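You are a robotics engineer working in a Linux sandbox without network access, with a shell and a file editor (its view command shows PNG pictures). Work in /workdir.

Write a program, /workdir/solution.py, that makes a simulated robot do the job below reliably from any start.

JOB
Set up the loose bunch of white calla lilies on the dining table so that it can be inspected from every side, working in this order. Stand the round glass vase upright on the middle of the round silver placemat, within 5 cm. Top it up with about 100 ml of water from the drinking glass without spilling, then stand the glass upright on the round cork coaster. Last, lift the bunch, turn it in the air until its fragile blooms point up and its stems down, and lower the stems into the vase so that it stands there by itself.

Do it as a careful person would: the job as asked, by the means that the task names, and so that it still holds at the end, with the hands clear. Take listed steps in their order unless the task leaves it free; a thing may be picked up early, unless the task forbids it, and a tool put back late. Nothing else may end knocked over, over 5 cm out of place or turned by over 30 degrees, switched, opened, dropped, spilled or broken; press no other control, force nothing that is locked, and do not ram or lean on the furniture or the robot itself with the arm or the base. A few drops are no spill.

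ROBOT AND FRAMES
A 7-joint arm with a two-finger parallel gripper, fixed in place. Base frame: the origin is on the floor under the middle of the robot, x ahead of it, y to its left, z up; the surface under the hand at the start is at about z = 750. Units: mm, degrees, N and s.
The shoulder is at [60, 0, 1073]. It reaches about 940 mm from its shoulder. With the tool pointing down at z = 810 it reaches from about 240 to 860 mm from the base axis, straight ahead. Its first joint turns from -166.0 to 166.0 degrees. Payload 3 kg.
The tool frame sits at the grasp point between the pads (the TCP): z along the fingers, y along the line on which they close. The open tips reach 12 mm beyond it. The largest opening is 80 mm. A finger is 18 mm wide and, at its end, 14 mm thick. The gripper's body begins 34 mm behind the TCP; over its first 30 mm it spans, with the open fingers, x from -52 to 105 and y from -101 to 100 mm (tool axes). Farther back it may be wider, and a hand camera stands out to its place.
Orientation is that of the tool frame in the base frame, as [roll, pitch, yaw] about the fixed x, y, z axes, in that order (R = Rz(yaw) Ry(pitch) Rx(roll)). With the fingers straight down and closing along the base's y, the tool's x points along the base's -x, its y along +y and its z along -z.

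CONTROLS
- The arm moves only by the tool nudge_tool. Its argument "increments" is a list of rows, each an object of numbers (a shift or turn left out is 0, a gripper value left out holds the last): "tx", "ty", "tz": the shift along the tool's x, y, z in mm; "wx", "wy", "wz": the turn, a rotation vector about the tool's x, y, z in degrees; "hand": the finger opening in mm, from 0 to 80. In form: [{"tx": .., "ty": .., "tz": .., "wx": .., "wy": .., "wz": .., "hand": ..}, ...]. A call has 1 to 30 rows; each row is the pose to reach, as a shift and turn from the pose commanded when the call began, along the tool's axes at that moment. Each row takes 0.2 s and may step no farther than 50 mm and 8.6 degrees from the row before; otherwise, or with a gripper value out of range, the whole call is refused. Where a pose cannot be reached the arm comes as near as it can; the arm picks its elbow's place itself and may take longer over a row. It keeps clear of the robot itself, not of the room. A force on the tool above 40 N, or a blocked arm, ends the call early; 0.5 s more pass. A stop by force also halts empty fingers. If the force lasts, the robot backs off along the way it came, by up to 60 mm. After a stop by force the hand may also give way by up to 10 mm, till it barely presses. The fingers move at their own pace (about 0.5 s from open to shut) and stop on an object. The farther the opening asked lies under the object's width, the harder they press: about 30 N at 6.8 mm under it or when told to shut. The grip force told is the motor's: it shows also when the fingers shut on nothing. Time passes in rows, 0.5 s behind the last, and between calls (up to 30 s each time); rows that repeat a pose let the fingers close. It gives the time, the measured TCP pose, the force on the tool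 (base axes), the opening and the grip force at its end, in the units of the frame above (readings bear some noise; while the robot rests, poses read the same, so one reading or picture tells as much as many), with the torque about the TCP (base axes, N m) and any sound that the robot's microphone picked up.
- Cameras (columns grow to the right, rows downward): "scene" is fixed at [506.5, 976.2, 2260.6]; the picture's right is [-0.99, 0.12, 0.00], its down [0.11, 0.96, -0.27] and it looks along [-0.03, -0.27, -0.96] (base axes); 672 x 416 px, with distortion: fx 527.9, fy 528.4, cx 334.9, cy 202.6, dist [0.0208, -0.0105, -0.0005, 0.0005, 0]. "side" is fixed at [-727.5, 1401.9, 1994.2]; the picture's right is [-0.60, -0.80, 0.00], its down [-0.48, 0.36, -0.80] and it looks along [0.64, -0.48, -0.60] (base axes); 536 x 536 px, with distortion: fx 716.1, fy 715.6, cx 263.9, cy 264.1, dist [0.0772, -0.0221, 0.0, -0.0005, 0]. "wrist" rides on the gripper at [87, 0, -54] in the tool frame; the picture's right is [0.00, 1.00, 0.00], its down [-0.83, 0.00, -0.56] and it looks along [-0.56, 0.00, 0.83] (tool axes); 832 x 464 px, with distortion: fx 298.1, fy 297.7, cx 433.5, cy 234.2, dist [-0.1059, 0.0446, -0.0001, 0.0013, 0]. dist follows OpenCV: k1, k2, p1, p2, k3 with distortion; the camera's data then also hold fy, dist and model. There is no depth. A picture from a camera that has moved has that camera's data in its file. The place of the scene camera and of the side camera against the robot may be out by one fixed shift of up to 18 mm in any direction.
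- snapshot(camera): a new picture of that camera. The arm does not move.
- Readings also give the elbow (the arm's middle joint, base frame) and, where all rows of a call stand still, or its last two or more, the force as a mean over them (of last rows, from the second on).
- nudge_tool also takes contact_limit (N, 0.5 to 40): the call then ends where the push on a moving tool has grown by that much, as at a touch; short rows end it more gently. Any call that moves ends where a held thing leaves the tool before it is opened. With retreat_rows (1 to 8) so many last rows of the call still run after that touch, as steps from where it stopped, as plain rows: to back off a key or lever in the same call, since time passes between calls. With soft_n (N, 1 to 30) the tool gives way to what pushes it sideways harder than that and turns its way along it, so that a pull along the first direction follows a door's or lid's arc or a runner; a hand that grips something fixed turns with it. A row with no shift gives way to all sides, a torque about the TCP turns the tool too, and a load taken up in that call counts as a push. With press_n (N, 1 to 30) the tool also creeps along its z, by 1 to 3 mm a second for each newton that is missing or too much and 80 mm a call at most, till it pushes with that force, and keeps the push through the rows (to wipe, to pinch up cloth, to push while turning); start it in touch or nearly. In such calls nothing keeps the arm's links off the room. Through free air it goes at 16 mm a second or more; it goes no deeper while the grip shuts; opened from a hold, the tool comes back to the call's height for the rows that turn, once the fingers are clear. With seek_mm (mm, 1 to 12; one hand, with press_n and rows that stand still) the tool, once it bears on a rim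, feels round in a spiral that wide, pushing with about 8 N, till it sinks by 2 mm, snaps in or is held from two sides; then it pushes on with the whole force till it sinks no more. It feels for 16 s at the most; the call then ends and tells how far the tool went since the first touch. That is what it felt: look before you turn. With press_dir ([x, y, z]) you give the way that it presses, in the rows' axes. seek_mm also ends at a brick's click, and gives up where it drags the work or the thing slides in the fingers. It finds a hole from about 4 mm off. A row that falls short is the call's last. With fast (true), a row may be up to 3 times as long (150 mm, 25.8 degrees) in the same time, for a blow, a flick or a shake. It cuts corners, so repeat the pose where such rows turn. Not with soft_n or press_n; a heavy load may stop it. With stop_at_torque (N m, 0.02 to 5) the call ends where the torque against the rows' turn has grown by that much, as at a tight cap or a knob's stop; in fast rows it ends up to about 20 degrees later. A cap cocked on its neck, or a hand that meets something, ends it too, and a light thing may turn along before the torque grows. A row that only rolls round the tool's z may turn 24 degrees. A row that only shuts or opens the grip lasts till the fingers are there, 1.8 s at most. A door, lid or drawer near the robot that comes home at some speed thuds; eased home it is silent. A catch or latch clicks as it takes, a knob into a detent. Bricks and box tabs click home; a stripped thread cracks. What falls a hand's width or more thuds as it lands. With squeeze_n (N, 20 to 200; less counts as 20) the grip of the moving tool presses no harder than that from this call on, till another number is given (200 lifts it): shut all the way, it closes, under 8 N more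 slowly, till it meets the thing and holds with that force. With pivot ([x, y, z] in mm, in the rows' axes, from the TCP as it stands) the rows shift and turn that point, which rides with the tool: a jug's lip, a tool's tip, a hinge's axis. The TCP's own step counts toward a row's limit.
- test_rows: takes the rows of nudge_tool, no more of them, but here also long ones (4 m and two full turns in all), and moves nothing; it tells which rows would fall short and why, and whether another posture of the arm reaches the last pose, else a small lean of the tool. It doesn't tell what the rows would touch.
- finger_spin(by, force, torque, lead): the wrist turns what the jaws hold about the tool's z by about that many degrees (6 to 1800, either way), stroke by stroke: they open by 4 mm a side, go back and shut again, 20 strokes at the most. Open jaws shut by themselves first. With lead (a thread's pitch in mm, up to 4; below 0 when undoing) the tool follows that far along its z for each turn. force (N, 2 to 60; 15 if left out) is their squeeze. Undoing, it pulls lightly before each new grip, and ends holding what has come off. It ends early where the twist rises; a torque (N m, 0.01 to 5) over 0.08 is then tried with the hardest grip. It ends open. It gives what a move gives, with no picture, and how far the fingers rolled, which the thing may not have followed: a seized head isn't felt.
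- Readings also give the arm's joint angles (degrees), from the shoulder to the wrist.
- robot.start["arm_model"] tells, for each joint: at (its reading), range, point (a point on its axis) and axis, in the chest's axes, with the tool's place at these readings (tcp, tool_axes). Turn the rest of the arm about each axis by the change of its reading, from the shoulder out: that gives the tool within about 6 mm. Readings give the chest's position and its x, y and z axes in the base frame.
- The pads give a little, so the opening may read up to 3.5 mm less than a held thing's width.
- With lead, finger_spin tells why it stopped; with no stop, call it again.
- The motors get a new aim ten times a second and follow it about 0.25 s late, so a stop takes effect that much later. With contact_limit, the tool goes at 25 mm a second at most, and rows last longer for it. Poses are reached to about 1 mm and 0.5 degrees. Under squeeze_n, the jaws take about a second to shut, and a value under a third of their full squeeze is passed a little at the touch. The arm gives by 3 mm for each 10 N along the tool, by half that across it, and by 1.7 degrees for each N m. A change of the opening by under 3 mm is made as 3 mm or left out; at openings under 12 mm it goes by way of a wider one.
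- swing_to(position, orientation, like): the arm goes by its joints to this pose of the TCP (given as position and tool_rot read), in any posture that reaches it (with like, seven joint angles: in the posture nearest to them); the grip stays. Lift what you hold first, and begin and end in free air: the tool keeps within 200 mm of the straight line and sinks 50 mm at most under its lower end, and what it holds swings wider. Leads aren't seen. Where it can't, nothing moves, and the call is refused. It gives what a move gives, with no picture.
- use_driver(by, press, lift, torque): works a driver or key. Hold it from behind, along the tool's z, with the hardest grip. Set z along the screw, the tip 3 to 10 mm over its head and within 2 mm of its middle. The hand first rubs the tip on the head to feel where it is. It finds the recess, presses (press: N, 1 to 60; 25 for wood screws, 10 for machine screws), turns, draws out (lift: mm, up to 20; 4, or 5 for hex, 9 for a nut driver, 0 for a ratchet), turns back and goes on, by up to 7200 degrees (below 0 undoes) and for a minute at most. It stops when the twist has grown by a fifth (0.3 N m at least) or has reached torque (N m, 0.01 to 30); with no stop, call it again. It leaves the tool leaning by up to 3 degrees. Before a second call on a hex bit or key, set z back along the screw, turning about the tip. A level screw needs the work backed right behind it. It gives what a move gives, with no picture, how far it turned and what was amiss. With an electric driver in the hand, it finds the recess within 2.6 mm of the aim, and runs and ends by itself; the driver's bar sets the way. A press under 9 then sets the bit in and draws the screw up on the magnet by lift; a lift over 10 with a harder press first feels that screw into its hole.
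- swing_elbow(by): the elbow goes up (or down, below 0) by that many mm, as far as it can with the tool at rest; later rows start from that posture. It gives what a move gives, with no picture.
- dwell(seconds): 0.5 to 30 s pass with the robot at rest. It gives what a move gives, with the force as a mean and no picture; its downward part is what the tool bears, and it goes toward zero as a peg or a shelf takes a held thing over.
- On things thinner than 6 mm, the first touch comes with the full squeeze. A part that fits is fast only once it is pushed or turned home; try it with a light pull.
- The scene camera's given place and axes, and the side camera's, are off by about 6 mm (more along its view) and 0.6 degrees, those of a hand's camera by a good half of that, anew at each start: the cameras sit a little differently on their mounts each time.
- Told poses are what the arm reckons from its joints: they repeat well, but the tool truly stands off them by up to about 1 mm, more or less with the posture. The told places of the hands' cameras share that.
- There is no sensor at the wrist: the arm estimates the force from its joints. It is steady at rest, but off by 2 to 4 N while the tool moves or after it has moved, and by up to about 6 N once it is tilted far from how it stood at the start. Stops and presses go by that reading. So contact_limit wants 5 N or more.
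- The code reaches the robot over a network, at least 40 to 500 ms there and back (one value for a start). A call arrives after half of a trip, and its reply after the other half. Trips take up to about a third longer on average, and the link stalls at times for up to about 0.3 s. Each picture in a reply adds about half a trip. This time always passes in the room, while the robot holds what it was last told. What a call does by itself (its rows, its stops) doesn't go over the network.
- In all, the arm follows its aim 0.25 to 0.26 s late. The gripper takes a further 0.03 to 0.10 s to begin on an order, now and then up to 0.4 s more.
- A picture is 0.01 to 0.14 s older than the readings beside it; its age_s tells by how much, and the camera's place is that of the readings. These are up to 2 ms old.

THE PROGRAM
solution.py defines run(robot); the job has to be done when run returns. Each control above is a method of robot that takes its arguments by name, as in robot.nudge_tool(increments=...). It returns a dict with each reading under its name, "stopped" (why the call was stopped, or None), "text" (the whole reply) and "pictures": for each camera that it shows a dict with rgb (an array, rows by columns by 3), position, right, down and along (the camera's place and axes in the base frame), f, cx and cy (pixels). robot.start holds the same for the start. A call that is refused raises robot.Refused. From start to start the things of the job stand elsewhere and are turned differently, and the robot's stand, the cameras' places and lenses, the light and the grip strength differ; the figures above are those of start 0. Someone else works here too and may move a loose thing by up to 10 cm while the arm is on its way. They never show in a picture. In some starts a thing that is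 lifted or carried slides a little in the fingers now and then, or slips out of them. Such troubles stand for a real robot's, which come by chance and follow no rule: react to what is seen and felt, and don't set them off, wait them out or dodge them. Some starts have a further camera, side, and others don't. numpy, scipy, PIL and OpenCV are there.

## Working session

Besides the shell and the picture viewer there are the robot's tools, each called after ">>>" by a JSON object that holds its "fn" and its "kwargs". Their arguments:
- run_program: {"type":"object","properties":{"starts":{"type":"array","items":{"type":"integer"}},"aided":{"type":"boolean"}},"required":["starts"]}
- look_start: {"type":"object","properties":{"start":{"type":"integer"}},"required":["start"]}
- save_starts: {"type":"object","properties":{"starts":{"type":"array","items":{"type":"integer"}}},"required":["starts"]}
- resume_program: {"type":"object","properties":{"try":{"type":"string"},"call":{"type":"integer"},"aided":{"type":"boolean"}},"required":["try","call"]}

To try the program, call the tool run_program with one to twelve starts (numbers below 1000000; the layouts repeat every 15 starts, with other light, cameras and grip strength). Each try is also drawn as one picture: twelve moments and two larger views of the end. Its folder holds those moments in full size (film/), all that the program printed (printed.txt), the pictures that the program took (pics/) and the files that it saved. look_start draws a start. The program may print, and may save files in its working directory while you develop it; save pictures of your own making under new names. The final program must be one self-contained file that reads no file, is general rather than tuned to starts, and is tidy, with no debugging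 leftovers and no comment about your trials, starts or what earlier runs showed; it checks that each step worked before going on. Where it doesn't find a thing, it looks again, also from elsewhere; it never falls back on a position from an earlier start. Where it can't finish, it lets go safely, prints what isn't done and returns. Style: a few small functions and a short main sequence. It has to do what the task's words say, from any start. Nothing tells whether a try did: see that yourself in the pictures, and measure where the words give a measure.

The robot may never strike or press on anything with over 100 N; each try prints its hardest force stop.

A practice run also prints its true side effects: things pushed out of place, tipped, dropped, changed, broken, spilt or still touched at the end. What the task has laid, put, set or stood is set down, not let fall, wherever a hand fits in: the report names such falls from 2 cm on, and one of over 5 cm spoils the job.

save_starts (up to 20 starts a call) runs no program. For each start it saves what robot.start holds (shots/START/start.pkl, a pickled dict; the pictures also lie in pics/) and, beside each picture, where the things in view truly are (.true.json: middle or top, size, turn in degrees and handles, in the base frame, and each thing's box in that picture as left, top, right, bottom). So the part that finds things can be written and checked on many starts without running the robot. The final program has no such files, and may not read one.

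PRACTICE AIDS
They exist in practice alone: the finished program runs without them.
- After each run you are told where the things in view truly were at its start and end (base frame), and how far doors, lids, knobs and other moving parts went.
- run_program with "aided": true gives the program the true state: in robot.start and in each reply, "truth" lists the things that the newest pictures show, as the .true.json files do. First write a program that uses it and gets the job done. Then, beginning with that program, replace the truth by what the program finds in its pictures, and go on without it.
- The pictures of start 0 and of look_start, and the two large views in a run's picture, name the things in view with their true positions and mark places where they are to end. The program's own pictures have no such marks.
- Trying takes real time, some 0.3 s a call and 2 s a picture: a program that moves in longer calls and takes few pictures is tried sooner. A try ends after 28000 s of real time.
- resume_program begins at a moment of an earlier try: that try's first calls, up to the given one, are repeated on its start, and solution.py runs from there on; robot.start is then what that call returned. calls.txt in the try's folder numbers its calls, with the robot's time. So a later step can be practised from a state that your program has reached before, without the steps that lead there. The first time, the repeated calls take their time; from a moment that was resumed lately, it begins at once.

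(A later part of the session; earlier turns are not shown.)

>>> {"fn": "run_program", "kwargs": {"starts": [90,91,92,93,94,95,96,97,98,99,104,147], "aided": false}}

```text
start 90: the program ran to its end; ended at 403 s after 239 calls; force stops 0; side effects: none; picture: runs/065_start90/film.png
truly, at the start (base frame, mm): glass vase middle [310.0, 500.0, 805.0], turned -90.0 degrees; round placemat middle [616.0, 484.0, 751.0], turned -90.0 degrees; drinking glass middle [178.0, 259.0, 805.0], turned -179.0 degrees; cork coaster middle [136.0, 401.0, 753.0], turned -156.0 degrees; calla lily bunch middle [399.0, 842.0, 903.0], turned -90.0 degrees; glass vase top [310.0, 500.0, 757.0], turned -90.0 degrees
truly, at the end (base frame, mm): glass vase middle [620.0, 452.0, 806.0], turned -115.0 degrees; round placemat middle [616.0, 484.0, 751.0], turned -90.0 degrees; drinking glass middle [133.0, 400.0, 811.0], turned -179.0 degrees; cork coaster middle [136.0, 401.0, 753.0], turned -156.0 degrees; calla lily bunch middle [614.0, 467.0, 911.0], turned -75.0 degrees; glass vase top [620.0, 452.0, 759.0], turned -115.0 degrees; pen middle [-20.0, 535.0, 755.0], turned 12.0 degrees; mobile phone middle [-50.0, 425.0, 754.0], turned -159.0 degrees; dial middle [-40.0, 310.0, 798.0], turned to 0.0 degrees (shut 0.0, open 355.0); notebook middle [-40.0, 680.0, 756.0], turned -170.0 degrees; kitchen timer middle [-40.0, 310.0, 767.0], turned 180.0 degrees
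truly, parts that move: dial turns from 0 (shut) to 355 (open) degrees: 0 at the start, 0 to 0 on the way, 0 at the end; grave key slides from 0 (shut) to 2 (open) mm: -0 at the start, -0 to -0 on the way, -0 at the end; 1 key slides from 0 (shut) to 2 (open) mm: -0 at the start, -0 to -0 on the way, -0 at the end; tab key slides from 0 (shut) to 2 (open) mm: -0 at the start, -0 to -0 on the way, -0 at the end; 2 key slides from 0 (shut) to 2 (open) mm: -0 at the start, -0 to -0 on the way, -0 at the end; caps lock key slides from 0 (shut) to 2 (open) mm: -0 at the start, -0 to -0 on the way, -0 at the end; Q key slides from 0 (shut) to 2 (open) mm: -0 at the start, -0 to -0 on the way, -0 at the end; 3 key slides from 0 (shut) to 2 (open) mm: -0 at the start, -0 to -0 on the way, -0 at the end
Done; 105 ml went into the vase.

start 91: the program ran to its end; ended at 395 s after 274 calls; force stops 0; side effects: none; picture: runs/065_start91/film.png
truly, at the start (base frame, mm): glass vase middle [260.0, 550.0, 805.0], turned -90.0 degrees; round placemat middle [566.0, 534.0, 751.0], turned -90.0 degrees; drinking glass middle [262.0, 411.0, 805.0], turned 7.0 degrees; cork coaster middle [93.0, 424.0, 753.0], turned 134.0 degrees; calla lily bunch middle [349.0, 892.0, 903.0], turned -90.0 degrees; glass vase top [260.0, 550.0, 757.0], turned -90.0 degrees; dial middle [-90.0, 360.0, 798.0], turned to 0.0 degrees (shut 0.0, open 355.0); water jug middle [-320.0, 420.0, 855.0], turned 110.0 degrees; mobile phone middle [-100.0, 475.0, 754.0], turned -159.0 degrees; kitchen timer middle [-90.0, 360.0, 767.0], turned 180.0 degrees; pen middle [-70.0, 585.0, 755.0], turned 12.0 degrees
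truly, at the end (base frame, mm): glass vase middle [566.0, 503.0, 806.0], turned -115.0 degrees; round placemat middle [566.0, 534.0, 751.0], turned -90.0 degrees; drinking glass middle [95.0, 425.0, 811.0], turned 4.0 degrees; cork coaster middle [93.0, 424.0, 753.0], turned 134.0 degrees; calla lily bunch middle [566.0, 514.0, 911.0], turned -74.0 degrees; glass vase top [566.0, 503.0, 759.0], turned -115.0 degrees; dial middle [-90.0, 360.0, 798.0], turned to 0.0 degrees (shut 0.0, open 355.0); kitchen timer middle [-90.0, 360.0, 767.0], turned 180.0 degrees; mobile phone middle [-100.0, 475.0, 754.0], turned -159.0 degrees; water jug middle [-320.0, 420.0, 855.0], turned 110.0 degrees; pen middle [-70.0, 585.0, 755.0], turned 12.0 degrees
truly, parts that move: dial turns from 0 (shut) to 355 (open) degrees: 0 at the start, 0 to 0 on the way, 0 at the end; grave key slides from 0 (shut) to 2 (open) mm: -0 at the start, -0 to -0 on the way, -0 at the end; 1 key slides from 0 (shut) to 2 (open) mm: -0 at the start, -0 to -0 on the way, -0 at the end; tab key slides from 0 (shut) to 2 (open) mm: -0 at the start, -0 to -0 on the way, -0 at the end; bright key slides from 0 (shut) to 2 (open) mm: -0 at the start, -0 to -0 on the way, -0 at the end; 2 key slides from 0 (shut) to 2 (open) mm: -0 at the start, -0 to -0 on the way, -0 at the end; caps lock key slides from 0 (shut) to 2 (open) mm: -0 at the start, -0 to -0 on the way, -0 at the end; Q key slides from 0 (shut) to 2 (open) mm: -0 at the start, -0 to -0 on the way, -0 at the end
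Trying again: there is no room to seat the bunch.
Done; 103 ml went into the vase.

start 92: the program ran to its end; ended at 378 s after 258 calls; force stops 0; side effects: none; picture: runs/065_start92/film.png
truly, at the start (base frame, mm): glass vase middle [210.0, 500.0, 805.0], turned -90.0 degrees; round placemat middle [516.0, 484.0, 751.0], turned -90.0 degrees; drinking glass middle [44.0, 427.0, 805.0], turned -70.0 degrees; cork coaster middle [120.0, 286.0, 753.0], turned -64.0 degrees; calla lily bunch middle [299.0, 842.0, 903.0], turned -90.0 degrees; dial middle [-140.0, 310.0, 798.0], turned to 0.0 degrees (shut 0.0, open 355.0); kitchen timer middle [-140.0, 310.0, 767.0], turned 180.0 degrees; mobile phone middle [-150.0, 425.0, 754.0], turned -159.0 degrees; pen middle [-120.0, 535.0, 755.0], turned 12.0 degrees
truly, at the end (base frame, mm): glass vase middle [512.0, 446.0, 806.0], turned -119.0 degrees; round placemat middle [516.0, 484.0, 751.0], turned -90.0 degrees; drinking glass middle [118.0, 290.0, 811.0], turned -77.0 degrees; cork coaster middle [120.0, 286.0, 753.0], turned -64.0 degrees; calla lily bunch middle [510.0, 457.0, 911.0], turned -71.0 degrees; glass vase top [512.0, 446.0, 759.0], turned -119.0 degrees; dial middle [-140.0, 310.0, 798.0], turned to 0.0 degrees (shut 0.0, open 355.0); kitchen timer middle [-140.0, 310.0, 767.0], turned 180.0 degrees; mobile phone middle [-150.0, 425.0, 754.0], turned -159.0 degrees
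truly, parts that move: dial turns from 0 (shut) to 355 (open) degrees: 0 at the start, 0 to 0 on the way, 0 at the end; escape key slides from 0 (shut) to 2 (open) mm: -0 at the start, -0 to -0 on the way, -0 at the end; grave key slides from 0 (shut) to 2 (open) mm: -0 at the start, -0 to -0 on the way, -0 at the end; dim key slides from 0 (shut) to 2 (open) mm: -0 at the start, -0 to -0 on the way, -0 at the end; 1 key slides from 0 (shut) to 2 (open) mm: -0 at the start, -0 to -0 on the way, -0 at the end; tab key slides from 0 (shut) to 2 (open) mm: -0 at the start, -0 to -0 on the way, -0 at the end; bright key slides from 0 (shut) to 2 (open) mm: -0 at the start, -0 to -0 on the way, -0 at the end; 2 key slides from 0 (shut) to 2 (open) mm: -0 at the start, -0 to -0 on the way, -0 at the end
Done; 94 ml went into the vase.

start 93: the program ran to its end; ended at 419 s after 234 calls; force stops 0; side effects: none; picture: runs/065_start93/film.png
truly, at the start (base frame, mm): glass vase middle [310.0, 500.0, 805.0], turned -90.0 degrees; round placemat middle [616.0, 484.0, 751.0], turned -90.0 degrees; drinking glass middle [257.0, 369.0, 805.0], turned -83.0 degrees; cork coaster middle [107.0, 312.0, 753.0], turned 43.0 degrees; calla lily bunch middle [399.0, 842.0, 903.0], turned -90.0 degrees; glass vase top [310.0, 500.0, 757.0], turned -90.0 degrees; dial middle [-40.0, 310.0, 798.0], turned to 0.0 degrees (shut 0.0, open 355.0); water jug middle [-270.0, 370.0, 855.0], turned 110.0 degrees; mobile phone middle [-50.0, 425.0, 754.0], turned -159.0 degrees; pen middle [-20.0, 535.0, 755.0], turned 12.0 degrees; kitchen timer middle [-40.0, 310.0, 767.0], turned 180.0 degrees; notebook middle [-40.0, 680.0, 756.0], turned -170.0 degrees
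truly, at the end (base frame, mm): glass vase middle [615.0, 450.0, 806.0], turned -115.0 degrees; round placemat middle [616.0, 484.0, 751.0], turned -90.0 degrees; drinking glass middle [107.0, 312.0, 811.0], turned -84.0 degrees; cork coaster middle [107.0, 312.0, 753.0], turned 43.0 degrees; calla lily bunch middle [610.0, 462.0, 911.0], turned -74.0 degrees; glass vase top [615.0, 450.0, 759.0], turned -115.0 degrees; dial middle [-40.0, 310.0, 798.0], turned to 0.0 degrees (shut 0.0, open 355.0)
truly, parts that move: dial turns from 0 (shut) to 355 (open) degrees: 0 at the start, 0 to 0 on the way, 0 at the end; laptop lid turns from 0 (shut) to 105 (open) degrees: 101.5 at the start, 101.5 to 101.5 on the way, 101.5 at the end; escape key slides from 0 (shut) to 2 (open) mm: -0 at the start, -0 to -0 on the way, -0 at the end; grave key slides from 0 (shut) to 2 (open) mm: -0 at the start, -0 to -0 on the way, -0 at the end; dim key slides from 0 (shut) to 2 (open) mm: -0 at the start, -0 to -0 on the way, -0 at the end; 1 key slides from 0 (shut) to 2 (open) mm: -0 at the start, -0 to -0 on the way, -0 at the end; tab key slides from 0 (shut) to 2 (open) mm: -0 at the start, -0 to -0 on the way, -0 at the end; bright key slides from 0 (shut) to 2 (open) mm: -0 at the start, -0 to -0 on the way, -0 at the end
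Done; 105 ml went into the vase.

start 94: the program ran to its end; ended at 375 s after 234 calls; force stops 0; side effects: none; picture: runs/065_start94/film.png
truly, at the start (base frame, mm): glass vase middle [210.0, 500.0, 805.0], turned -90.0 degrees; round placemat middle [516.0, 484.0, 751.0], turned -90.0 degrees; drinking glass middle [199.0, 349.0, 805.0], turned -82.0 degrees; cork coaster middle [33.0, 465.0, 753.0], turned -82.0 degrees; calla lily bunch middle [299.0, 842.0, 903.0], turned -90.0 degrees; glass vase top [210.0, 500.0, 757.0], turned -90.0 degrees
truly, at the end (base frame, mm): glass vase middle [516.0, 450.0, 806.0], turned -119.0 degrees; round placemat middle [516.0, 484.0, 751.0], turned -90.0 degrees; drinking glass middle [37.0, 464.0, 811.0], turned -82.0 degrees; cork coaster middle [33.0, 465.0, 753.0], turned -82.0 degrees; calla lily bunch middle [509.0, 464.0, 911.0], turned -71.0 degrees; glass vase top [516.0, 450.0, 759.0], turned -119.0 degrees; dial middle [-140.0, 310.0, 798.0], turned to 0.0 degrees (shut 0.0, open 355.0); kitchen timer middle [-140.0, 310.0, 767.0], turned 180.0 degrees; mobile phone middle [-150.0, 425.0, 754.0], turned -159.0 degrees; pen middle [-120.0, 535.0, 755.0], turned 12.0 degrees
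truly, parts that move: dial turns from 0 (shut) to 355 (open) degrees: 0 at the start, 0 to 0 on the way, 0 at the end; escape key slides from 0 (shut) to 2 (open) mm: -0 at the start, -0 to -0 on the way, -0 at the end; grave key slides from 0 (shut) to 2 (open) mm: -0 at the start, -0 to -0 on the way, -0 at the end; dim key slides from 0 (shut) to 2 (open) mm: -0 at the start, -0 to -0 on the way, -0 at the end; 1 key slides from 0 (shut) to 2 (open) mm: -0 at the start, -0 to -0 on the way, -0 at the end; tab key slides from 0 (shut) to 2 (open) mm: -0 at the start, -0 to -0 on the way, -0 at the end; bright key slides from 0 (shut) to 2 (open) mm: -0 at the start, -0 to -0 on the way, -0 at the end; 2 key slides from 0 (shut) to 2 (open) mm: -0 at the start, -0 to -0 on the way, -0 at the end
Done; 98 ml went into the vase.

start 95: the program ran to its end; ended at 330 s after 234 calls; force stops 0; side effects: none; picture: runs/065_start95/film.png
truly, at the start (base frame, mm): glass vase middle [500.0, -160.0, 805.0], turned 180.0 degrees; round placemat middle [484.0, -466.0, 751.0], turned -180.0 degrees; drinking glass middle [354.0, -152.0, 805.0], turned 58.0 degrees; cork coaster middle [341.0, 45.0, 753.0], turned 174.0 degrees; calla lily bunch middle [842.0, -249.0, 903.0], turned 180.0 degrees; glass vase top [500.0, -160.0, 757.0], turned 180.0 degrees
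truly, at the end (base frame, mm): glass vase middle [451.0, -460.0, 806.0], turned 151.0 degrees; round placemat middle [484.0, -466.0, 751.0], turned 180.0 degrees; drinking glass middle [344.0, 47.0, 811.0], turned 102.0 degrees; cork coaster middle [341.0, 45.0, 753.0], turned 174.0 degrees; calla lily bunch middle [463.0, -455.0, 911.0], turned -155.0 degrees; dial middle [310.0, 190.0, 798.0], turned to 0.0 degrees (shut 0.0, open 355.0); kitchen timer middle [310.0, 190.0, 767.0], turned 90.0 degrees; mobile phone middle [425.0, 200.0, 754.0], turned 111.0 degrees; pen middle [535.0, 170.0, 755.0], turned -78.0 degrees
truly, parts that move: dial turns from 0 (shut) to 355 (open) degrees: 0 at the start, 0 to 0 on the way, 0 at the end; grave key slides from 0 (shut) to 2 (open) mm: -0 at the start, -0 to -0 on the way, -0 at the end; 1 key slides from 0 (shut) to 2 (open) mm: -0 at the start, -0 to -0 on the way, -0 at the end; tab key slides from 0 (shut) to 2 (open) mm: -0 at the start, -0 to -0 on the way, -0 at the end; 2 key slides from 0 (shut) to 2 (open) mm: -0 at the start, -0 to -0 on the way, -0 at the end; caps lock key slides from 0 (shut) to 2 (open) mm: -0 at the start, -0 to -0 on the way, -0 at the end; Q key slides from 0 (shut) to 2 (open) mm: -0 at the start, -0 to -0 on the way, -0 at the end; 3 key slides from 0 (shut) to 2 (open) mm: -0 at the start, -0 to -0 on the way, -0 at the end
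Done; 100 ml went into the vase.

start 96: the program ran to its end; ended at 374 s after 244 calls; force stops 0; side effects: none; picture: runs/065_start96/film.png
truly, at the start (base frame, mm): glass vase middle [260.0, 500.0, 805.0], turned -90.0 degrees; round placemat middle [566.0, 484.0, 751.0], turned -90.0 degrees; drinking glass middle [264.0, 275.0, 805.0], turned -97.0 degrees; cork coaster middle [119.0, 475.0, 753.0], turned 91.0 degrees; calla lily bunch middle [349.0, 842.0, 903.0], turned -90.0 degrees; glass vase top [260.0, 500.0, 757.0], turned -90.0 degrees
truly, at the end (base frame, mm): glass vase middle [570.0, 450.0, 806.0], turned -118.0 degrees; round placemat middle [566.0, 484.0, 751.0], turned -90.0 degrees; drinking glass middle [119.0, 476.0, 811.0], turned -97.0 degrees; cork coaster middle [119.0, 475.0, 753.0], turned 91.0 degrees; calla lily bunch middle [564.0, 462.0, 911.0], turned -65.0 degrees; glass vase top [570.0, 450.0, 759.0], turned -118.0 degrees
truly, parts that move: dial turns from 0 (shut) to 355 (open) degrees: 0 at the start, 0 to 0 on the way, 0 at the end; escape key slides from 0 (shut) to 2 (open) mm: -0 at the start, -0 to -0 on the way, -0 at the end; grave key slides from 0 (shut) to 2 (open) mm: -0 at the start, -0 to -0 on the way, -0 at the end; dim key slides from 0 (shut) to 2 (open) mm: -0 at the start, -0 to -0 on the way, -0 at the end; 1 key slides from 0 (shut) to 2 (open) mm: -0 at the start, -0 to -0 on the way, -0 at the end; tab key slides from 0 (shut) to 2 (open) mm: -0 at the start, -0 to -0 on the way, -0 at the end; bright key slides from 0 (shut) to 2 (open) mm: -0 at the start, -0 to -0 on the way, -0 at the end; 2 key slides from 0 (shut) to 2 (open) mm: -0 at the start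, -0 to -0 on the way, -0 at the end
Done; 96 ml went into the vase.

start 97: the program ran to its end; ended at 350 s after 252 calls; force stops 0; side effects: none; picture: runs/065_start97/film.png
truly, at the start (base frame, mm): glass vase middle [210.0, 500.0, 805.0], turned -90.0 degrees; round placemat middle [516.0, 484.0, 751.0], turned -90.0 degrees; drinking glass middle [58.0, 333.0, 805.0], turned -18.0 degrees; cork coaster middle [30.0, 477.0, 753.0], turned -11.0 degrees; calla lily bunch middle [299.0, 842.0, 903.0], turned -90.0 degrees; glass vase top [210.0, 500.0, 757.0], turned -90.0 degrees; dial middle [-140.0, 310.0, 798.0], turned to 0.0 degrees (shut 0.0, open 355.0); pen middle [-120.0, 535.0, 755.0], turned 12.0 degrees; mobile phone middle [-150.0, 425.0, 754.0], turned -159.0 degrees; kitchen timer middle [-140.0, 310.0, 767.0], turned 180.0 degrees; water jug middle [-370.0, 370.0, 855.0], turned 110.0 degrees
truly, at the end (base frame, mm): glass vase middle [515.0, 453.0, 806.0], turned -119.0 degrees; round placemat middle [516.0, 484.0, 751.0], turned -90.0 degrees; drinking glass middle [28.0, 480.0, 811.0], turned -18.0 degrees; cork coaster middle [30.0, 477.0, 753.0], turned -11.0 degrees; calla lily bunch middle [507.0, 465.0, 911.0], turned -64.0 degrees; dial middle [-140.0, 310.0, 798.0], turned to 0.0 degrees (shut 0.0, open 355.0); pen middle [-120.0, 535.0, 755.0], turned 12.0 degrees; mobile phone middle [-150.0, 425.0, 754.0], turned -159.0 degrees; kitchen timer middle [-140.0, 310.0, 767.0], turned 180.0 degrees; notebook middle [-140.0, 680.0, 756.0], turned -170.0 degrees
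truly, parts that move: dial turns from 0 (shut) to 355 (open) degrees: 0 at the start, 0 to 0 on the way, 0 at the end; escape key slides from 0 (shut) to 2 (open) mm: -0 at the start, -0 to -0 on the way, -0 at the end; grave key slides from 0 (shut) to 2 (open) mm: -0 at the start, -0 to -0 on the way, -0 at the end; 1 key slides from 0 (shut) to 2 (open) mm: -0 at the start, -0 to -0 on the way, -0 at the end; tab key slides from 0 (shut) to 2 (open) mm: -0 at the start, -0 to -0 on the way, -0 at the end; caps lock key slides from 0 (shut) to 2 (open) mm: -0 at the start, -0 to -0 on the way, -0 at the end; Q key slides from 0 (shut) to 2 (open) mm: -0 at the start, -0 to -0 on the way, -0 at the end; 3 key slides from 0 (shut) to 2 (open) mm: -0 at the start, -0 to -0 on the way, -0 at the end
Trying again: the arm was blocked (arm near the robot's body); the commanded pose is now the measured one.
Done; 92 ml went into the vase.

start 98: the program ran to its end; ended at 356 s after 226 calls; force stops 0; side effects: none; picture: runs/065_start98/film.png
truly, at the start (base frame, mm): glass vase middle [260.0, 500.0, 805.0], turned -90.0 degrees; round placemat middle [566.0, 484.0, 751.0], turned -90.0 degrees; drinking glass middle [254.0, 293.0, 805.0], turned -105.0 degrees; cork coaster middle [79.0, 346.0, 753.0], turned 18.0 degrees; calla lily bunch middle [349.0, 842.0, 903.0], turned -90.0 degrees; glass vase top [260.0, 500.0, 757.0], turned -90.0 degrees; dial middle [-90.0, 310.0, 798.0], turned to 0.0 degrees (shut 0.0, open 355.0); mobile phone middle [-100.0, 425.0, 754.0], turned -159.0 degrees; pen middle [-70.0, 535.0, 755.0], turned 12.0 degrees; kitchen timer middle [-90.0, 310.0, 767.0], turned 180.0 degrees
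truly, at the end (base frame, mm): glass vase middle [566.0, 449.0, 806.0], turned -118.0 degrees; round placemat middle [566.0, 484.0, 751.0], turned -90.0 degrees; drinking glass middle [82.0, 348.0, 811.0], turned -105.0 degrees; cork coaster middle [79.0, 346.0, 753.0], turned 18.0 degrees; calla lily bunch middle [563.0, 461.0, 911.0], turned -71.0 degrees; glass vase top [566.0, 449.0, 759.0], turned -118.0 degrees
truly, parts that move: dial turns from 0 (shut) to 355 (open) degrees: 0 at the start, 0 to 0 on the way, 0 at the end; laptop lid turns from 0 (shut) to 105 (open) degrees: 101.5 at the start, 101.5 to 101.5 on the way, 101.5 at the end; escape key slides from 0 (shut) to 2 (open) mm: -0 at the start, -0 to -0 on the way, -0 at the end; grave key slides from 0 (shut) to 2 (open) mm: -0 at the start, -0 to -0 on the way, -0 at the end; dim key slides from 0 (shut) to 2 (open) mm: -0 at the start, -0 to -0 on the way, -0 at the end; 1 key slides from 0 (shut) to 2 (open) mm: -0 at the start, -0 to -0 on the way, -0 at the end; tab key slides from 0 (shut) to 2 (open) mm: -0 at the start, -0 to -0 on the way, -0 at the end; bright key slides from 0 (shut) to 2 (open) mm: -0 at the start, -0 to -0 on the way, -0 at the end
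Done; 99 ml went into the vase.

start 99: the program ran to its end; ended at 670 s after 351 calls; force stops 0; side effects: none; picture: runs/065_start99/film.png
truly, at the start (base frame, mm): glass vase middle [260.0, 500.0, 805.0], turned -90.0 degrees; round placemat middle [566.0, 484.0, 751.0], turned -90.0 degrees; drinking glass middle [259.0, 362.0, 805.0], turned -43.0 degrees; cork coaster middle [84.0, 404.0, 753.0], turned -136.0 degrees; calla lily bunch middle [349.0, 842.0, 903.0], turned -90.0 degrees; glass vase top [260.0, 500.0, 757.0], turned -90.0 degrees
truly, at the end (base frame, mm): glass vase middle [567.0, 439.0, 806.0], turned -105.0 degrees; round placemat middle [567.0, 483.0, 751.0], turned -90.0 degrees; drinking glass middle [86.0, 406.0, 811.0], turned -23.0 degrees; cork coaster middle [84.0, 404.0, 753.0], turned -136.0 degrees; calla lily bunch middle [574.0, 449.0, 911.0], turned -103.0 degrees; glass vase top [567.0, 439.0, 759.0], turned -105.0 degrees; pen middle [-70.0, 535.0, 755.0], turned 12.0 degrees; notebook middle [-90.0, 680.0, 756.0], turned -170.0 degrees; mobile phone middle [-100.0, 425.0, 754.0], turned -159.0 degrees; dial middle [-90.0, 310.0, 798.0], turned to 0.0 degrees (shut 0.0, open 355.0); kitchen timer middle [-90.0, 310.0, 767.0], turned 180.0 degrees; USB stick middle [-100.0, 850.0, 754.0], turned -90.0 degrees
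truly, parts that move: dial turns from 0 (shut) to 355 (open) degrees: 0 at the start, 0 to 0 on the way, 0 at the end; escape key slides from 0 (shut) to 2 (open) mm: -0 at the start, -0 to -0 on the way, -0 at the end; grave key slides from 0 (shut) to 2 (open) mm: -0 at the start, -0 to -0 on the way, -0 at the end; dim key slides from 0 (shut) to 2 (open) mm: -0 at the start, -0 to -0 on the way, -0 at the end; 1 key slides from 0 (shut) to 2 (open) mm: -0 at the start, -0 to -0 on the way, -0 at the end; tab key slides from 0 (shut) to 2 (open) mm: -0 at the start, -0 to -0 on the way, -0 at the end; bright key slides from 0 (shut) to 2 (open) mm: -0 at the start, -0 to -0 on the way, -0 at the end; 2 key slides from 0 (shut) to 2 (open) mm: -0 at the start, -0 to -0 on the way, -0 at the end
Trying again: the glass has slipped in the fingers.
Trying again: stopped in row 2: the force on the tool changed by as much as was asked; the commanded pose now lies on the row's line, as far along as the tool got.
Done; 113 ml went into the vase.

start 104: the program ran to its end; ended at 347 s after 231 calls; force stops 0; side effects: none; picture: runs/065_start104/film.png
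truly, at the start (base frame, mm): glass vase middle [160.0, 500.0, 805.0], turned -90.0 degrees; round placemat middle [466.0, 484.0, 751.0], turned -90.0 degrees; drinking glass middle [151.0, 372.0, 805.0], turned -176.0 degrees; cork coaster middle [29.0, 334.0, 753.0], turned 155.0 degrees; calla lily bunch middle [249.0, 842.0, 903.0], turned -90.0 degrees; glass vase top [160.0, 500.0, 757.0], turned -90.0 degrees; dial middle [-190.0, 310.0, 798.0], turned to 0.0 degrees (shut 0.0, open 355.0)
truly, at the end (base frame, mm): glass vase middle [463.0, 447.0, 806.0], turned -120.0 degrees; round placemat middle [466.0, 484.0, 751.0], turned -90.0 degrees; drinking glass middle [30.0, 333.0, 811.0], turned 64.0 degrees; cork coaster middle [29.0, 334.0, 753.0], turned 155.0 degrees; calla lily bunch middle [456.0, 460.0, 911.0], turned -67.0 degrees; glass vase top [463.0, 447.0, 759.0], turned -120.0 degrees
truly, parts that move: dial turns from 0 (shut) to 355 (open) degrees: 0 at the start, 0 to 0 on the way, 0 at the end; escape key slides from 0 (shut) to 2 (open) mm: -0 at the start, -0 to -0 on the way, -0 at the end; grave key slides from 0 (shut) to 2 (open) mm: -0 at the start, -0 to -0 on the way, -0 at the end; dim key slides from 0 (shut) to 2 (open) mm: -0 at the start, -0 to -0 on the way, -0 at the end; 1 key slides from 0 (shut) to 2 (open) mm: -0 at the start, -0 to -0 on the way, -0 at the end; tab key slides from 0 (shut) to 2 (open) mm: -0 at the start, -0 to -0 on the way, -0 at the end; bright key slides from 0 (shut) to 2 (open) mm: -0 at the start, -0 to -0 on the way, -0 at the end; 2 key slides from 0 (shut) to 2 (open) mm: -0 at the start, -0 to -0 on the way, -0 at the end
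Done; 104 ml went into the vase.

start 147: the program ran to its end; ended at 420 s after 227 calls; force stops 0; side effects: none; picture: runs/065_start147/film.png
truly, at the start (base frame, mm): glass vase middle [750.0, 160.0, 805.0], turned 0.0 degrees; round placemat middle [766.0, 466.0, 751.0], turned 0.0 degrees; drinking glass middle [944.0, -27.0, 805.0], turned 171.0 degrees; cork coaster middle [828.0, -59.0, 753.0], turned -165.0 degrees; calla lily bunch middle [408.0, 249.0, 903.0], turned 0.0 degrees; glass vase top [750.0, 160.0, 757.0], turned 0.0 degrees
truly, at the end (base frame, mm): glass vase middle [750.0, 431.0, 806.0], turned 22.0 degrees; round placemat middle [766.0, 466.0, 751.0], turned 0.0 degrees; drinking glass middle [829.0, -62.0, 811.0], turned -144.0 degrees; cork coaster middle [828.0, -59.0, 753.0], turned -165.0 degrees; calla lily bunch middle [755.0, 418.0, 914.0], turned 94.0 degrees; glass vase top [750.0, 431.0, 759.0], turned 22.0 degrees
truly, parts that move: laptop lid turns from 0 (shut) to 105 (open) degrees: 101.5 at the start, 101.5 to 101.6 on the way, 101.6 at the end; dial turns from 0 (shut) to 355 (open) degrees: 0 at the start, 0 to 0 on the way, 0 at the end; escape key slides from 0 (shut) to 2 (open) mm: -0 at the start, -0 to -0 on the way, -0 at the end; grave key slides from 0 (shut) to 2 (open) mm: -0 at the start, -0 to -0 on the way, -0 at the end; dim key slides from 0 (shut) to 2 (open) mm: -0 at the start, -0 to -0 on the way, -0 at the end; 1 key slides from 0 (shut) to 2 (open) mm: -0 at the start, -0 to -0 on the way, -0 at the end; tab key slides from 0 (shut) to 2 (open) mm: -0 at the start, -0 to -0 on the way, -0 at the end; bright key slides from 0 (shut) to 2 (open) mm: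 -0 at the start, -0 to -0 on the way, -0 at the end
Done; 100 ml went into the vase.
```

View /workdir/runs/065_start99/film.png

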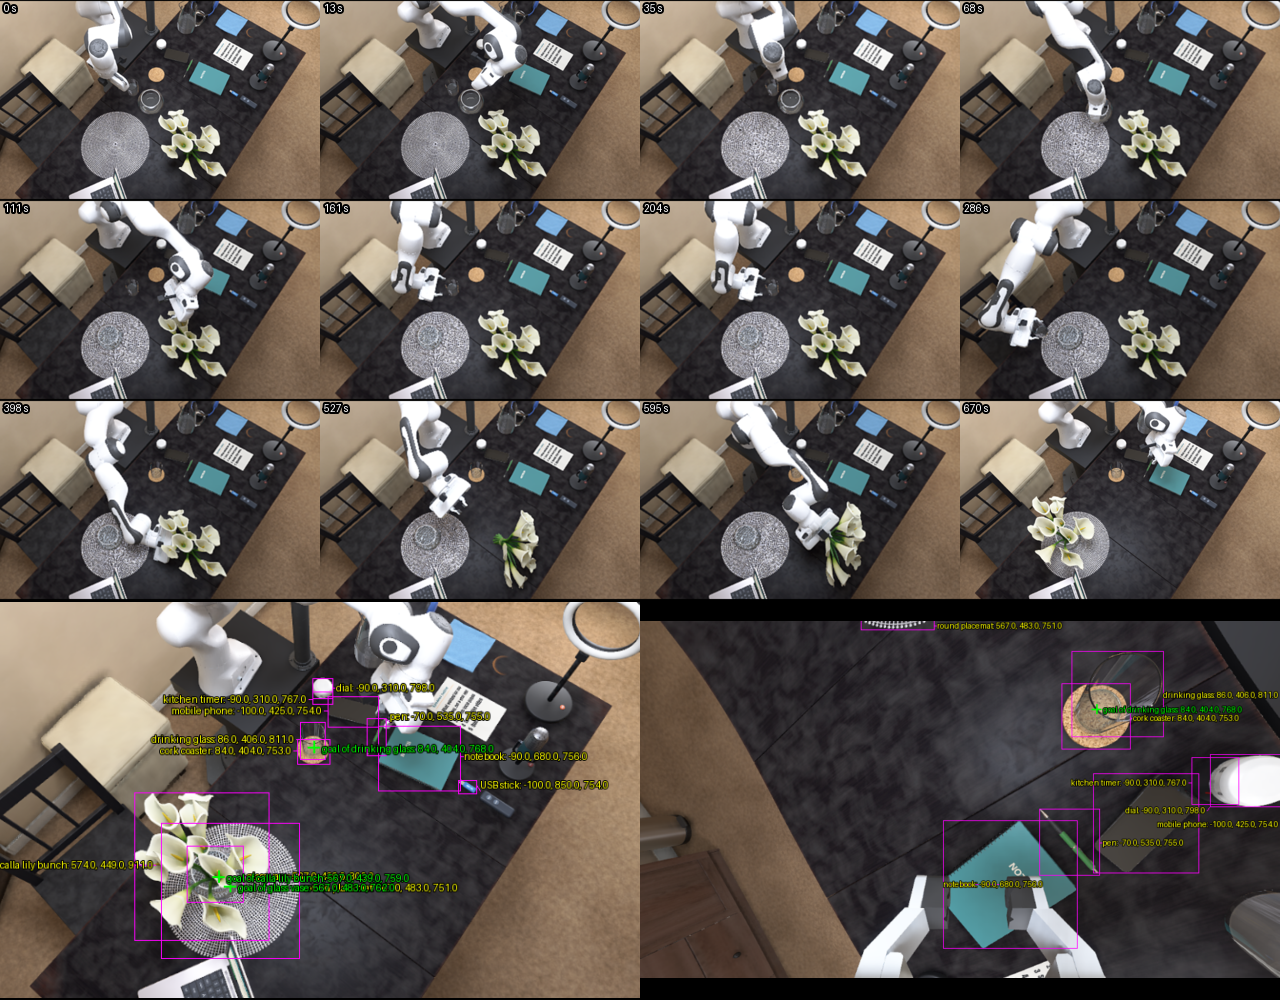

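```bash
cd /workdir; for s in 99 97 91; do echo == $s; awk '{printf "%s:%s:%s ", $1,$2,substr($4,1,2)} END{print ""}' runs/065_start$s/calls.txt | cut -c1-4500; ls runs/065_start$s/pics | wc -l; done; ls runs/065_start99/pics | sed -n 1,20p
```

```text
== 99
1:0.2:sn 2:0.9:sn 3:1.4:sn 4:2.1:sn 5:2.8:sn 6:6.3:sw 7:8.4:sw 8:8.7:sn 9:11.3:sw 10:11.6:sn 11:12.6:sn 12:15.9:sw 13:16.2:sn 14:18.8:sw 15:19.1:sn 16:22.2:sw 17:24.0:sw 18:24.4:sn 19:26.6:sw 20:27.1:sn 21:29.8:sw 22:30.1:sn 23:32.8:sw 24:33.2:sn 25:35.2:sw 26:36.9:sw 27:37.3:sn 28:37.9:sn 29:40.2:sw 30:42.6:sw 31:44.3:nu 32:45.4:nu 33:45.8:sn 34:49.1:nu 35:49.5:sn 36:52.1:nu 37:52.5:sn 38:53.7:nu 39:56.5:nu 40:62.8:nu 41:64.3:nu 42:66.4:nu 43:68.5:nu 44:70.6:nu 45:72.7:nu 46:74.7:nu 47:76.8:nu 48:78.8:nu 49:81.9:nu 50:83.8:nu 51:85.5:nu 52:87.5:nu 53:90.1:nu 54:92.0:sw 55:92.4:sn 56:94.5:sw 57:94.9:sn 58:97.6:sw 59:98.0:sn 60:99.9:sw 61:101.6:sw 62:102.0:sn 63:104.5:nu 64:110.8:sw 65:112.8:sw 66:114.8:sw 67:116.6:sw 68:117.7:nu 69:118.1:sn 70:123.0:nu 71:123.3:sn 72:126.2:nu 73:126.5:sn 74:127.8:nu 75:131.6:nu 76:133.3:nu 77:133.6:sn 78:135.8:nu 79:136.2:sn 80:137.8:nu 81:138.1:sn 82:139.6:nu 83:140.0:sn 84:142.8:nu 85:143.1:sn 86:145.8:nu 87:146.2:sn 88:148.9:nu 89:149.2:sn 90:151.9:nu 91:152.3:sn 92:156.9:nu 93:158.9:nu 94:161.0:nu 95:163.3:nu 96:167.1:nu 97:169.0:sw 98:170.6:sw 99:171.0:sn 100:173.1:sw 101:173.5:sn 102:176.5:sw 103:178.7:sw 104:180.9:sw 105:181.3:sn 106:183.4:sw 107:185.3:sw 108:185.7:sn 109:192.6:sw 110:194.7:sw 111:195.8:nu 112:196.1:sn 113:201.0:nu 114:201.3:sn 115:204.2:nu 116:204.5:sn 117:205.8:nu 118:209.6:nu 119:211.3:nu 120:211.7:sn 121:213.7:nu 122:214.1:sn 123:215.6:nu 124:215.9:sn 125:217.4:nu 126:217.7:sn 127:220.5:nu 128:220.9:sn 129:223.5:nu 130:223.9:sn 131:226.6:nu 132:226.9:sn 133:229.6:nu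 134:229.9:sn 135:232.6:nu 136:232.9:sn 137:235.6:nu 138:236.0:sn 139:238.7:nu 140:239.0:sn 141:241.8:nu 142:242.2:sn 143:244.5:nu 144:244.8:sn 145:247.1:nu 146:247.4:sn 147:248.2:sn 148:252.5:nu 149:252.9:sn 150:258.1:nu 151:258.6:sn 152:264.3:nu 153:264.6:sn 154:269.8:nu 155:270.1:sn 156:273.2:nu 157:273.6:sn 158:281.0:nu 159:285.9:nu 160:286.3:sn 161:289.0:nu 162:289.4:sn 163:292.2:nu 164:292.6:sn 165:295.3:nu 166:295.6:sn 167:298.4:nu 168:298.9:sn 169:301.6:nu 170:302.0:sn 171:304.6:nu 172:305.0:sn 173:307.8:nu 174:308.1:sn 175:310.9:nu 176:311.2:sn 177:313.9:nu 178:314.3:sn 179:317.0:nu 180:317.3:sn 181:318.9:nu 182:319.2:sn 183:320.9:nu 184:321.3:sn 185:323.1:nu 186:323.4:sn 187:325.9:nu 188:326.3:sn 189:328.8:nu 190:329.1:sn 191:331.8:nu 192:332.1:sn 193:334.6:nu 194:335.0:sn 195:339.2:nu 196:341.6:nu 197:343.6:nu 198:346.0:nu 199:349.8:nu 200:352.1:sw 201:354.2:sw 202:354.6:sn 203:356.8:sw 204:357.1:sn 205:359.4:sw 206:360.9:sw 207:361.3:sn 208:363.4:sw 209:365.2:sw 210:365.6:sn 211:369.7:sw 212:371.8:sw 213:373.9:sw 214:376.1:sw 215:378.1:sw 216:379.8:nu 217:380.8:nu 218:381.1:sn 219:384.6:nu 220:385.0:sn 221:387.3:nu 222:387.6:sn 223:390.5:nu 224:390.9:sn 225:393.4:nu 226:393.7:sn 227:395.3:nu 228:397.9:nu 229:399.6:nu 230:400.0:sn 231:403.0:nu 232:403.3:sn 233:406.3:nu 234:406.7:sn 235:410.9:nu 236:411.2:sn 237:416.6:nu 238:417.0:sn 239:423.0:nu 240:423.3:sn 241:429.0:nu 242:429.4:sn 243:434.6:nu 244:435.1:sn 245:439.0:nu 246:439.3:sn 247:443.1:nu 248:443.4:sn 249:446.4:nu 250:447.4:nu 251:447.8:sn 252:451.4:nu 253:451.8:sn 254:455.0:nu 255:455.5:sn 256:459.9:nu 257:460.3:sn 258:465.6:nu 259:466.0:sn 260:471.2:nu 261:471.5:sn 262:476.8:nu 263:477.2:sn 264:480.4:nu 265:480.8:sn 266:484.3:nu 267:484.7:sn 268:488.3:nu 269:488.7:sn 270:492.2:nu 271:492.6:sn 272:499.4:nu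 273:500.9:nu 274:502.3:nu 275:504.6:nu 276:508.5:nu 277:508.8:sn 278:513.7:nu 279:515.4:nu 280:517.2:nu 281:519.6:nu 282:522.4:nu 283:527.3:nu 284:529.4:sw 285:531.3:sw 286:533.3:sw 287:535.2:sw 288:535.5:sn 289:538.0:sw 290:538.4:sn 291:541.1:sw 292:541.4:sn 293:543.5:sw 294:545.3:sw 295:545.6:sn 296:562.7:sw 297:564.4:sw 298:565.5:nu 299:565.9:sn 300:569.2:nu 301:569.6:sn 302:571.7:nu 303:572.1:sn 304:574.6:nu 305:574.9:sn 306:577.5:nu 307:577.8:sn 308:579.3:nu 309:583.1:nu 310:584.7:nu 311:585.1:sn 312:588.2:nu 313:588.6:sn 314:591.4:nu 315:591.8:sn 316:594.9:nu 317:595.3:sn 318:599.5:nu 319:599.9:sn 320:604.4:nu 321:604.8:sn 322:609.3:nu 323:609.7:sn 324:614.2:nu 325:614.5:sn 326:617.0:nu 327:617.4:sn 328:620.2:nu 329:620.6:sn 330:624.9:nu 331:625.2:sn 332:633.4:nu 333:635.4:nu 334:637.9:nu 335:640.1:nu 336:641.9:nu 337:643.8:nu 338:646.3:nu 339:651.1:nu 340:653.4:sw 341:655.7:sw 342:656.0:sn 343:658.1:sw 344:659.8:sw 345:660.1:sn 346:664.8:sw 347:665.2:sn 348:667.0:sw 349:667.4:sn 350:669.7:sw 351:670.1:sn 
276
== 97
1:0.1:sn 2:0.4:sn 3:0.6:sn 4:0.8:sn 5:1.2:sn 6:4.3:sw 7:6.1:sw 8:6.2:sn 9:7.8:sw 10:9.1:sw 11:9.2:sn 12:9.8:sn 13:12.1:sw 14:12.2:sn 15:13.9:sw 16:14.0:sn 17:15.4:sw 18:15.5:sn 19:17.4:sw 20:17.4:sn 21:19.2:sw 22:19.3:sn 23:19.7:sn 24:22.1:sw 25:22.2:sn 26:24.0:sw 27:25.6:sw 28:25.7:sn 29:28.7:sw 30:28.8:sn 31:30.7:sw 32:30.8:sn 33:32.5:sw 34:32.6:sn 35:36.1:sw 36:36.2:sn 37:39.1:sw 38:39.2:sn 39:41.3:sw 40:41.4:sn 41:41.7:sn 42:44.0:sw 43:45.4:nu 44:46.2:nu 45:46.3:sn 46:49.2:nu 47:49.3:sn 48:51.8:nu 49:51.9:sn 50:52.8:nu 51:55.3:nu 52:61.3:nu 53:62.5:nu 54:64.3:nu 55:66.1:nu 56:67.9:nu 57:69.7:nu 58:71.5:nu 59:73.3:nu 60:75.1:nu 61:77.7:nu 62:79.3:nu 63:80.7:nu 64:82.5:nu 65:84.9:nu 66:86.6:sw 67:86.7:sn 68:88.5:sw 69:88.6:sn 70:91.4:sw 71:91.5:sn 72:93.1:sw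 73:94.6:sw 74:94.7:sn 75:96.9:nu 76:101.9:sw 77:103.4:sw 78:104.9:sw 79:106.5:sw 80:107.3:nu 81:107.3:sn 82:111.9:nu 83:112.0:sn 84:114.5:nu 85:114.7:sn 86:115.6:nu 87:119.1:nu 88:121.0:nu 89:121.1:sn 90:122.9:nu 91:123.0:sn 92:124.0:nu 93:124.2:sn 94:125.3:nu 95:125.4:sn 96:127.7:nu 97:127.8:sn 98:129.9:nu 99:130.0:sn 100:132.1:nu 101:132.2:sn 102:134.4:nu 103:134.5:sn 104:136.6:nu 105:136.7:sn 106:138.8:nu 107:138.9:sn 108:141.1:nu 109:141.2:sn 110:143.3:nu 111:143.4:sn 112:145.6:nu 113:145.7:sn 114:148.0:nu 115:148.1:sn 116:150.2:nu 117:150.4:sn 118:152.5:nu 119:152.6:sn 120:154.3:nu 121:154.4:sn 122:156.3:nu 123:156.4:sn 124:156.8:sn 125:160.8:nu 126:160.9:sn 127:165.8:nu 128:165.9:sn 129:171.2:nu 130:171.3:sn 131:176.0:nu 132:176.1:sn 133:179.0:nu 134:179.2:sn 135:186.1:nu 136:190.7:nu 137:190.8:sn 138:193.1:nu 139:193.2:sn 140:195.4:nu 141:195.5:sn 142:197.6:nu 143:197.7:sn 144:199.8:nu 145:199.9:sn 146:202.1:nu 147:202.2:sn 148:204.3:nu 149:204.4:sn 150:206.5:nu 151:206.6:sn 152:208.7:nu 153:208.8:sn 154:210.9:nu 155:211.0:sn 156:213.1:nu 157:213.2:sn 158:215.3:nu 159:215.4:sn 160:217.5:nu 161:217.6:sn 162:219.7:nu 163:219.8:sn 164:222.0:nu 165:222.1:sn 166:223.2:nu 167:223.4:sn 168:224.8:nu 169:224.9:sn 170:226.3:nu 171:226.3:sn 172:228.3:nu 173:228.4:sn 174:230.4:nu 175:230.5:sn 176:232.4:nu 177:232.5:sn 178:234.5:nu 179:234.6:sn 180:238.5:nu 181:240.7:nu 182:242.5:nu 183:244.6:nu 184:248.2:nu 185:250.0:sw 186:251.6:sw 187:251.7:sn 188:253.8:sw 189:253.9:sn 190:256.1:sw 191:256.2:sn 192:258.1:sw 193:259.8:sw 194:259.9:sn 195:263.5:sw 196:265.2:sw 197:266.9:sw 198:268.6:sw 199:270.4:sw 200:271.8:nu 201:272.6:nu 202:272.6:sn 203:275.8:nu 204:275.9:sn 205:277.8:nu 206:277.9:sn 207:280.4:nu 208:280.5:sn 209:282.7:nu 210:282.8:sn 211:283.9:nu 212:286.3:nu 213:287.7:nu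 214:287.8:sn 215:290.2:nu 216:290.3:sn 217:292.8:nu 218:292.9:sn 219:295.3:nu 220:295.5:sn 221:299.2:nu 222:299.3:sn 223:302.9:nu 224:303.0:sn 225:306.7:nu 226:306.8:sn 227:310.4:nu 228:310.5:sn 229:312.8:nu 230:312.9:sn 231:315.3:nu 232:315.4:sn 233:317.7:nu 234:317.8:sn 235:322.4:nu 236:323.8:nu 237:325.2:nu 238:326.8:nu 239:328.8:nu 240:331.4:nu 241:336.0:nu 242:337.8:sw 243:339.3:sw 244:339.4:sn 245:341.1:sw 246:342.6:sw 247:342.7:sn 248:346.1:sw 249:347.9:sw 250:348.0:sn 251:350.0:sw 252:350.1:sn 
212
== 91
1:0.1:sn 2:0.4:sn 3:0.5:sn 4:0.8:sn 5:1.2:sn 6:4.3:sw 7:4.3:sn 8:6.3:sw 9:7.9:sw 10:8.0:sn 11:8.6:sn 12:11.2:sw 13:13.8:sw 14:13.9:sn 15:16.6:sw 16:16.7:sn 17:19.6:sw 18:21.3:sw 19:21.4:sn 20:23.0:sw 21:25.2:sw 22:25.3:sn 23:27.3:sw 24:27.4:sn 25:29.9:sw 26:30.0:sn 27:32.1:sw 28:32.2:sn 29:34.8:sw 30:36.4:sw 31:36.5:sn 32:38.0:sw 33:38.1:sn 34:39.9:sw 35:40.0:sn 36:42.5:sw 37:42.6:sn 38:44.9:sw 39:45.0:sn 40:46.7:sw 41:46.8:sn 42:47.1:sn 43:49.2:sw 44:51.6:sw 45:53.0:nu 46:53.8:nu 47:53.9:sn 48:56.8:nu 49:56.9:sn 50:59.2:nu 51:59.3:sn 52:60.2:nu 53:62.6:nu 54:68.6:nu 55:69.8:nu 56:71.6:nu 57:73.4:nu 58:75.2:nu 59:77.0:nu 60:78.8:nu 61:80.5:nu 62:82.3:nu 63:84.9:nu 64:86.3:nu 65:87.7:nu 66:89.5:nu 67:91.9:nu 68:93.8:sw 69:93.9:sn 70:95.5:sw 71:96.9:sw 72:97.0:sn 73:99.1:sw 74:100.4:sw 75:100.5:sn 76:103.2:sw 77:103.3:sn 78:106.4:nu 79:110.6:sw 80:112.3:sw 81:113.8:sw 82:115.4:sw 83:116.2:nu 84:116.2:sn 85:120.8:nu 86:120.9:sn 87:123.4:nu 88:123.5:sn 89:124.4:nu 90:128.1:nu 91:129.5:nu 92:129.6:sn 93:131.3:nu 94:131.4:sn 95:132.5:nu 96:132.6:sn 97:133.9:nu 98:134.0:sn 99:136.5:nu 100:136.6:sn 101:138.9:nu 102:139.0:sn 103:141.3:nu 104:141.4:sn 105:143.7:nu 106:143.8:sn 107:146.2:nu 108:146.3:sn 109:148.6:nu 110:148.7:sn 111:150.9:nu 112:151.0:sn 113:153.2:nu 114:153.3:sn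 115:155.2:nu 116:155.3:sn 117:157.2:nu 118:157.3:sn 119:157.6:sn 120:161.6:nu 121:161.7:sn 122:166.7:nu 123:166.8:sn 124:172.3:nu 125:172.4:sn 126:177.1:nu 127:177.2:sn 128:179.8:nu 129:179.9:sn 130:186.8:nu 131:191.4:nu 132:191.5:sn 133:193.8:nu 134:193.9:sn 135:196.2:nu 136:196.3:sn 137:198.6:nu 138:198.7:sn 139:201.0:nu 140:201.1:sn 141:203.4:nu 142:203.5:sn 143:205.8:nu 144:205.9:sn 145:208.2:nu 146:208.3:sn 147:210.6:nu 148:210.7:sn 149:212.9:nu 150:213.0:sn 151:215.3:nu 152:215.4:sn 153:216.6:nu 154:216.6:sn 155:217.8:nu 156:217.9:sn 157:219.2:nu 158:219.3:sn 159:221.5:nu 160:221.6:sn 161:223.7:nu 162:223.8:sn 163:225.9:nu 164:226.0:sn 165:228.1:nu 166:228.2:sn 167:232.1:nu 168:234.3:nu 169:236.1:nu 170:238.1:nu 171:241.7:nu 172:243.2:sw 173:244.6:sw 174:244.7:sn 175:246.2:sw 176:246.3:sn 177:248.8:sw 178:250.6:sw 179:250.7:sn 180:252.3:sw 181:253.8:sw 182:253.9:sn 183:257.3:sw 184:258.8:sw 185:260.4:sw 186:261.9:nu 187:262.7:nu 188:262.8:sn 189:265.7:nu 190:265.8:sn 191:267.7:nu 192:267.8:sn 193:270.3:nu 194:270.4:sn 195:272.5:nu 196:272.6:sn 197:273.7:nu 198:276.1:nu 199:277.5:nu 200:277.6:sn 201:281.5:nu 202:283.7:nu 203:285.1:nu 204:286.7:nu 205:288.7:nu 206:291.3:nu 207:296.1:nu 208:298.0:sw 209:299.9:sw 210:301.7:sw 211:301.8:sn 212:303.4:sw 213:303.5:sn 214:305.8:sw 215:305.9:sn 216:307.6:sw 217:309.0:sw 218:309.1:sn 219:312.5:sw 220:314.1:sw 221:315.8:sw 222:317.4:sw 223:318.2:nu 224:318.3:sn 225:321.4:nu 226:321.5:sn 227:323.4:nu 228:323.5:sn 229:326.0:nu 230:326.1:sn 231:328.2:nu 232:328.3:sn 233:329.4:nu 234:332.0:nu 235:333.4:nu 236:333.4:sn 237:335.8:nu 238:335.9:sn 239:338.3:nu 240:338.4:sn 241:340.8:nu 242:340.9:sn 243:344.6:nu 244:344.6:sn 245:348.3:nu 246:348.4:sn 247:352.0:nu 248:352.1:sn 249:355.7:nu 250:355.8:sn 251:358.1:nu 252:358.2:sn 253:360.3:nu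 254:360.4:sn 255:362.6:nu 256:362.7:sn 257:367.1:nu 258:368.9:nu 259:370.3:nu 260:371.9:nu 261:373.9:nu 262:376.3:nu 263:381.1:nu 264:383.1:sw 265:383.2:sn 266:385.0:sw 267:385.1:sn 268:388.3:sw 269:390.1:sw 270:390.2:sn 271:392.1:sw 272:392.2:sn 273:394.4:sw 274:394.5:sn 
216
000_scene.json
000_scene.png
000_side.json
000_side.png
000_wrist.json
000_wrist.png
001_wrist.json
001_wrist.png
002_scene.json
002_scene.png
003_scene.json
003_scene.png
004_scene.json
004_scene.png
005_scene.json
005_scene.png
009_wrist.json
009_wrist.png
011_wrist.json
011_wrist.png
```

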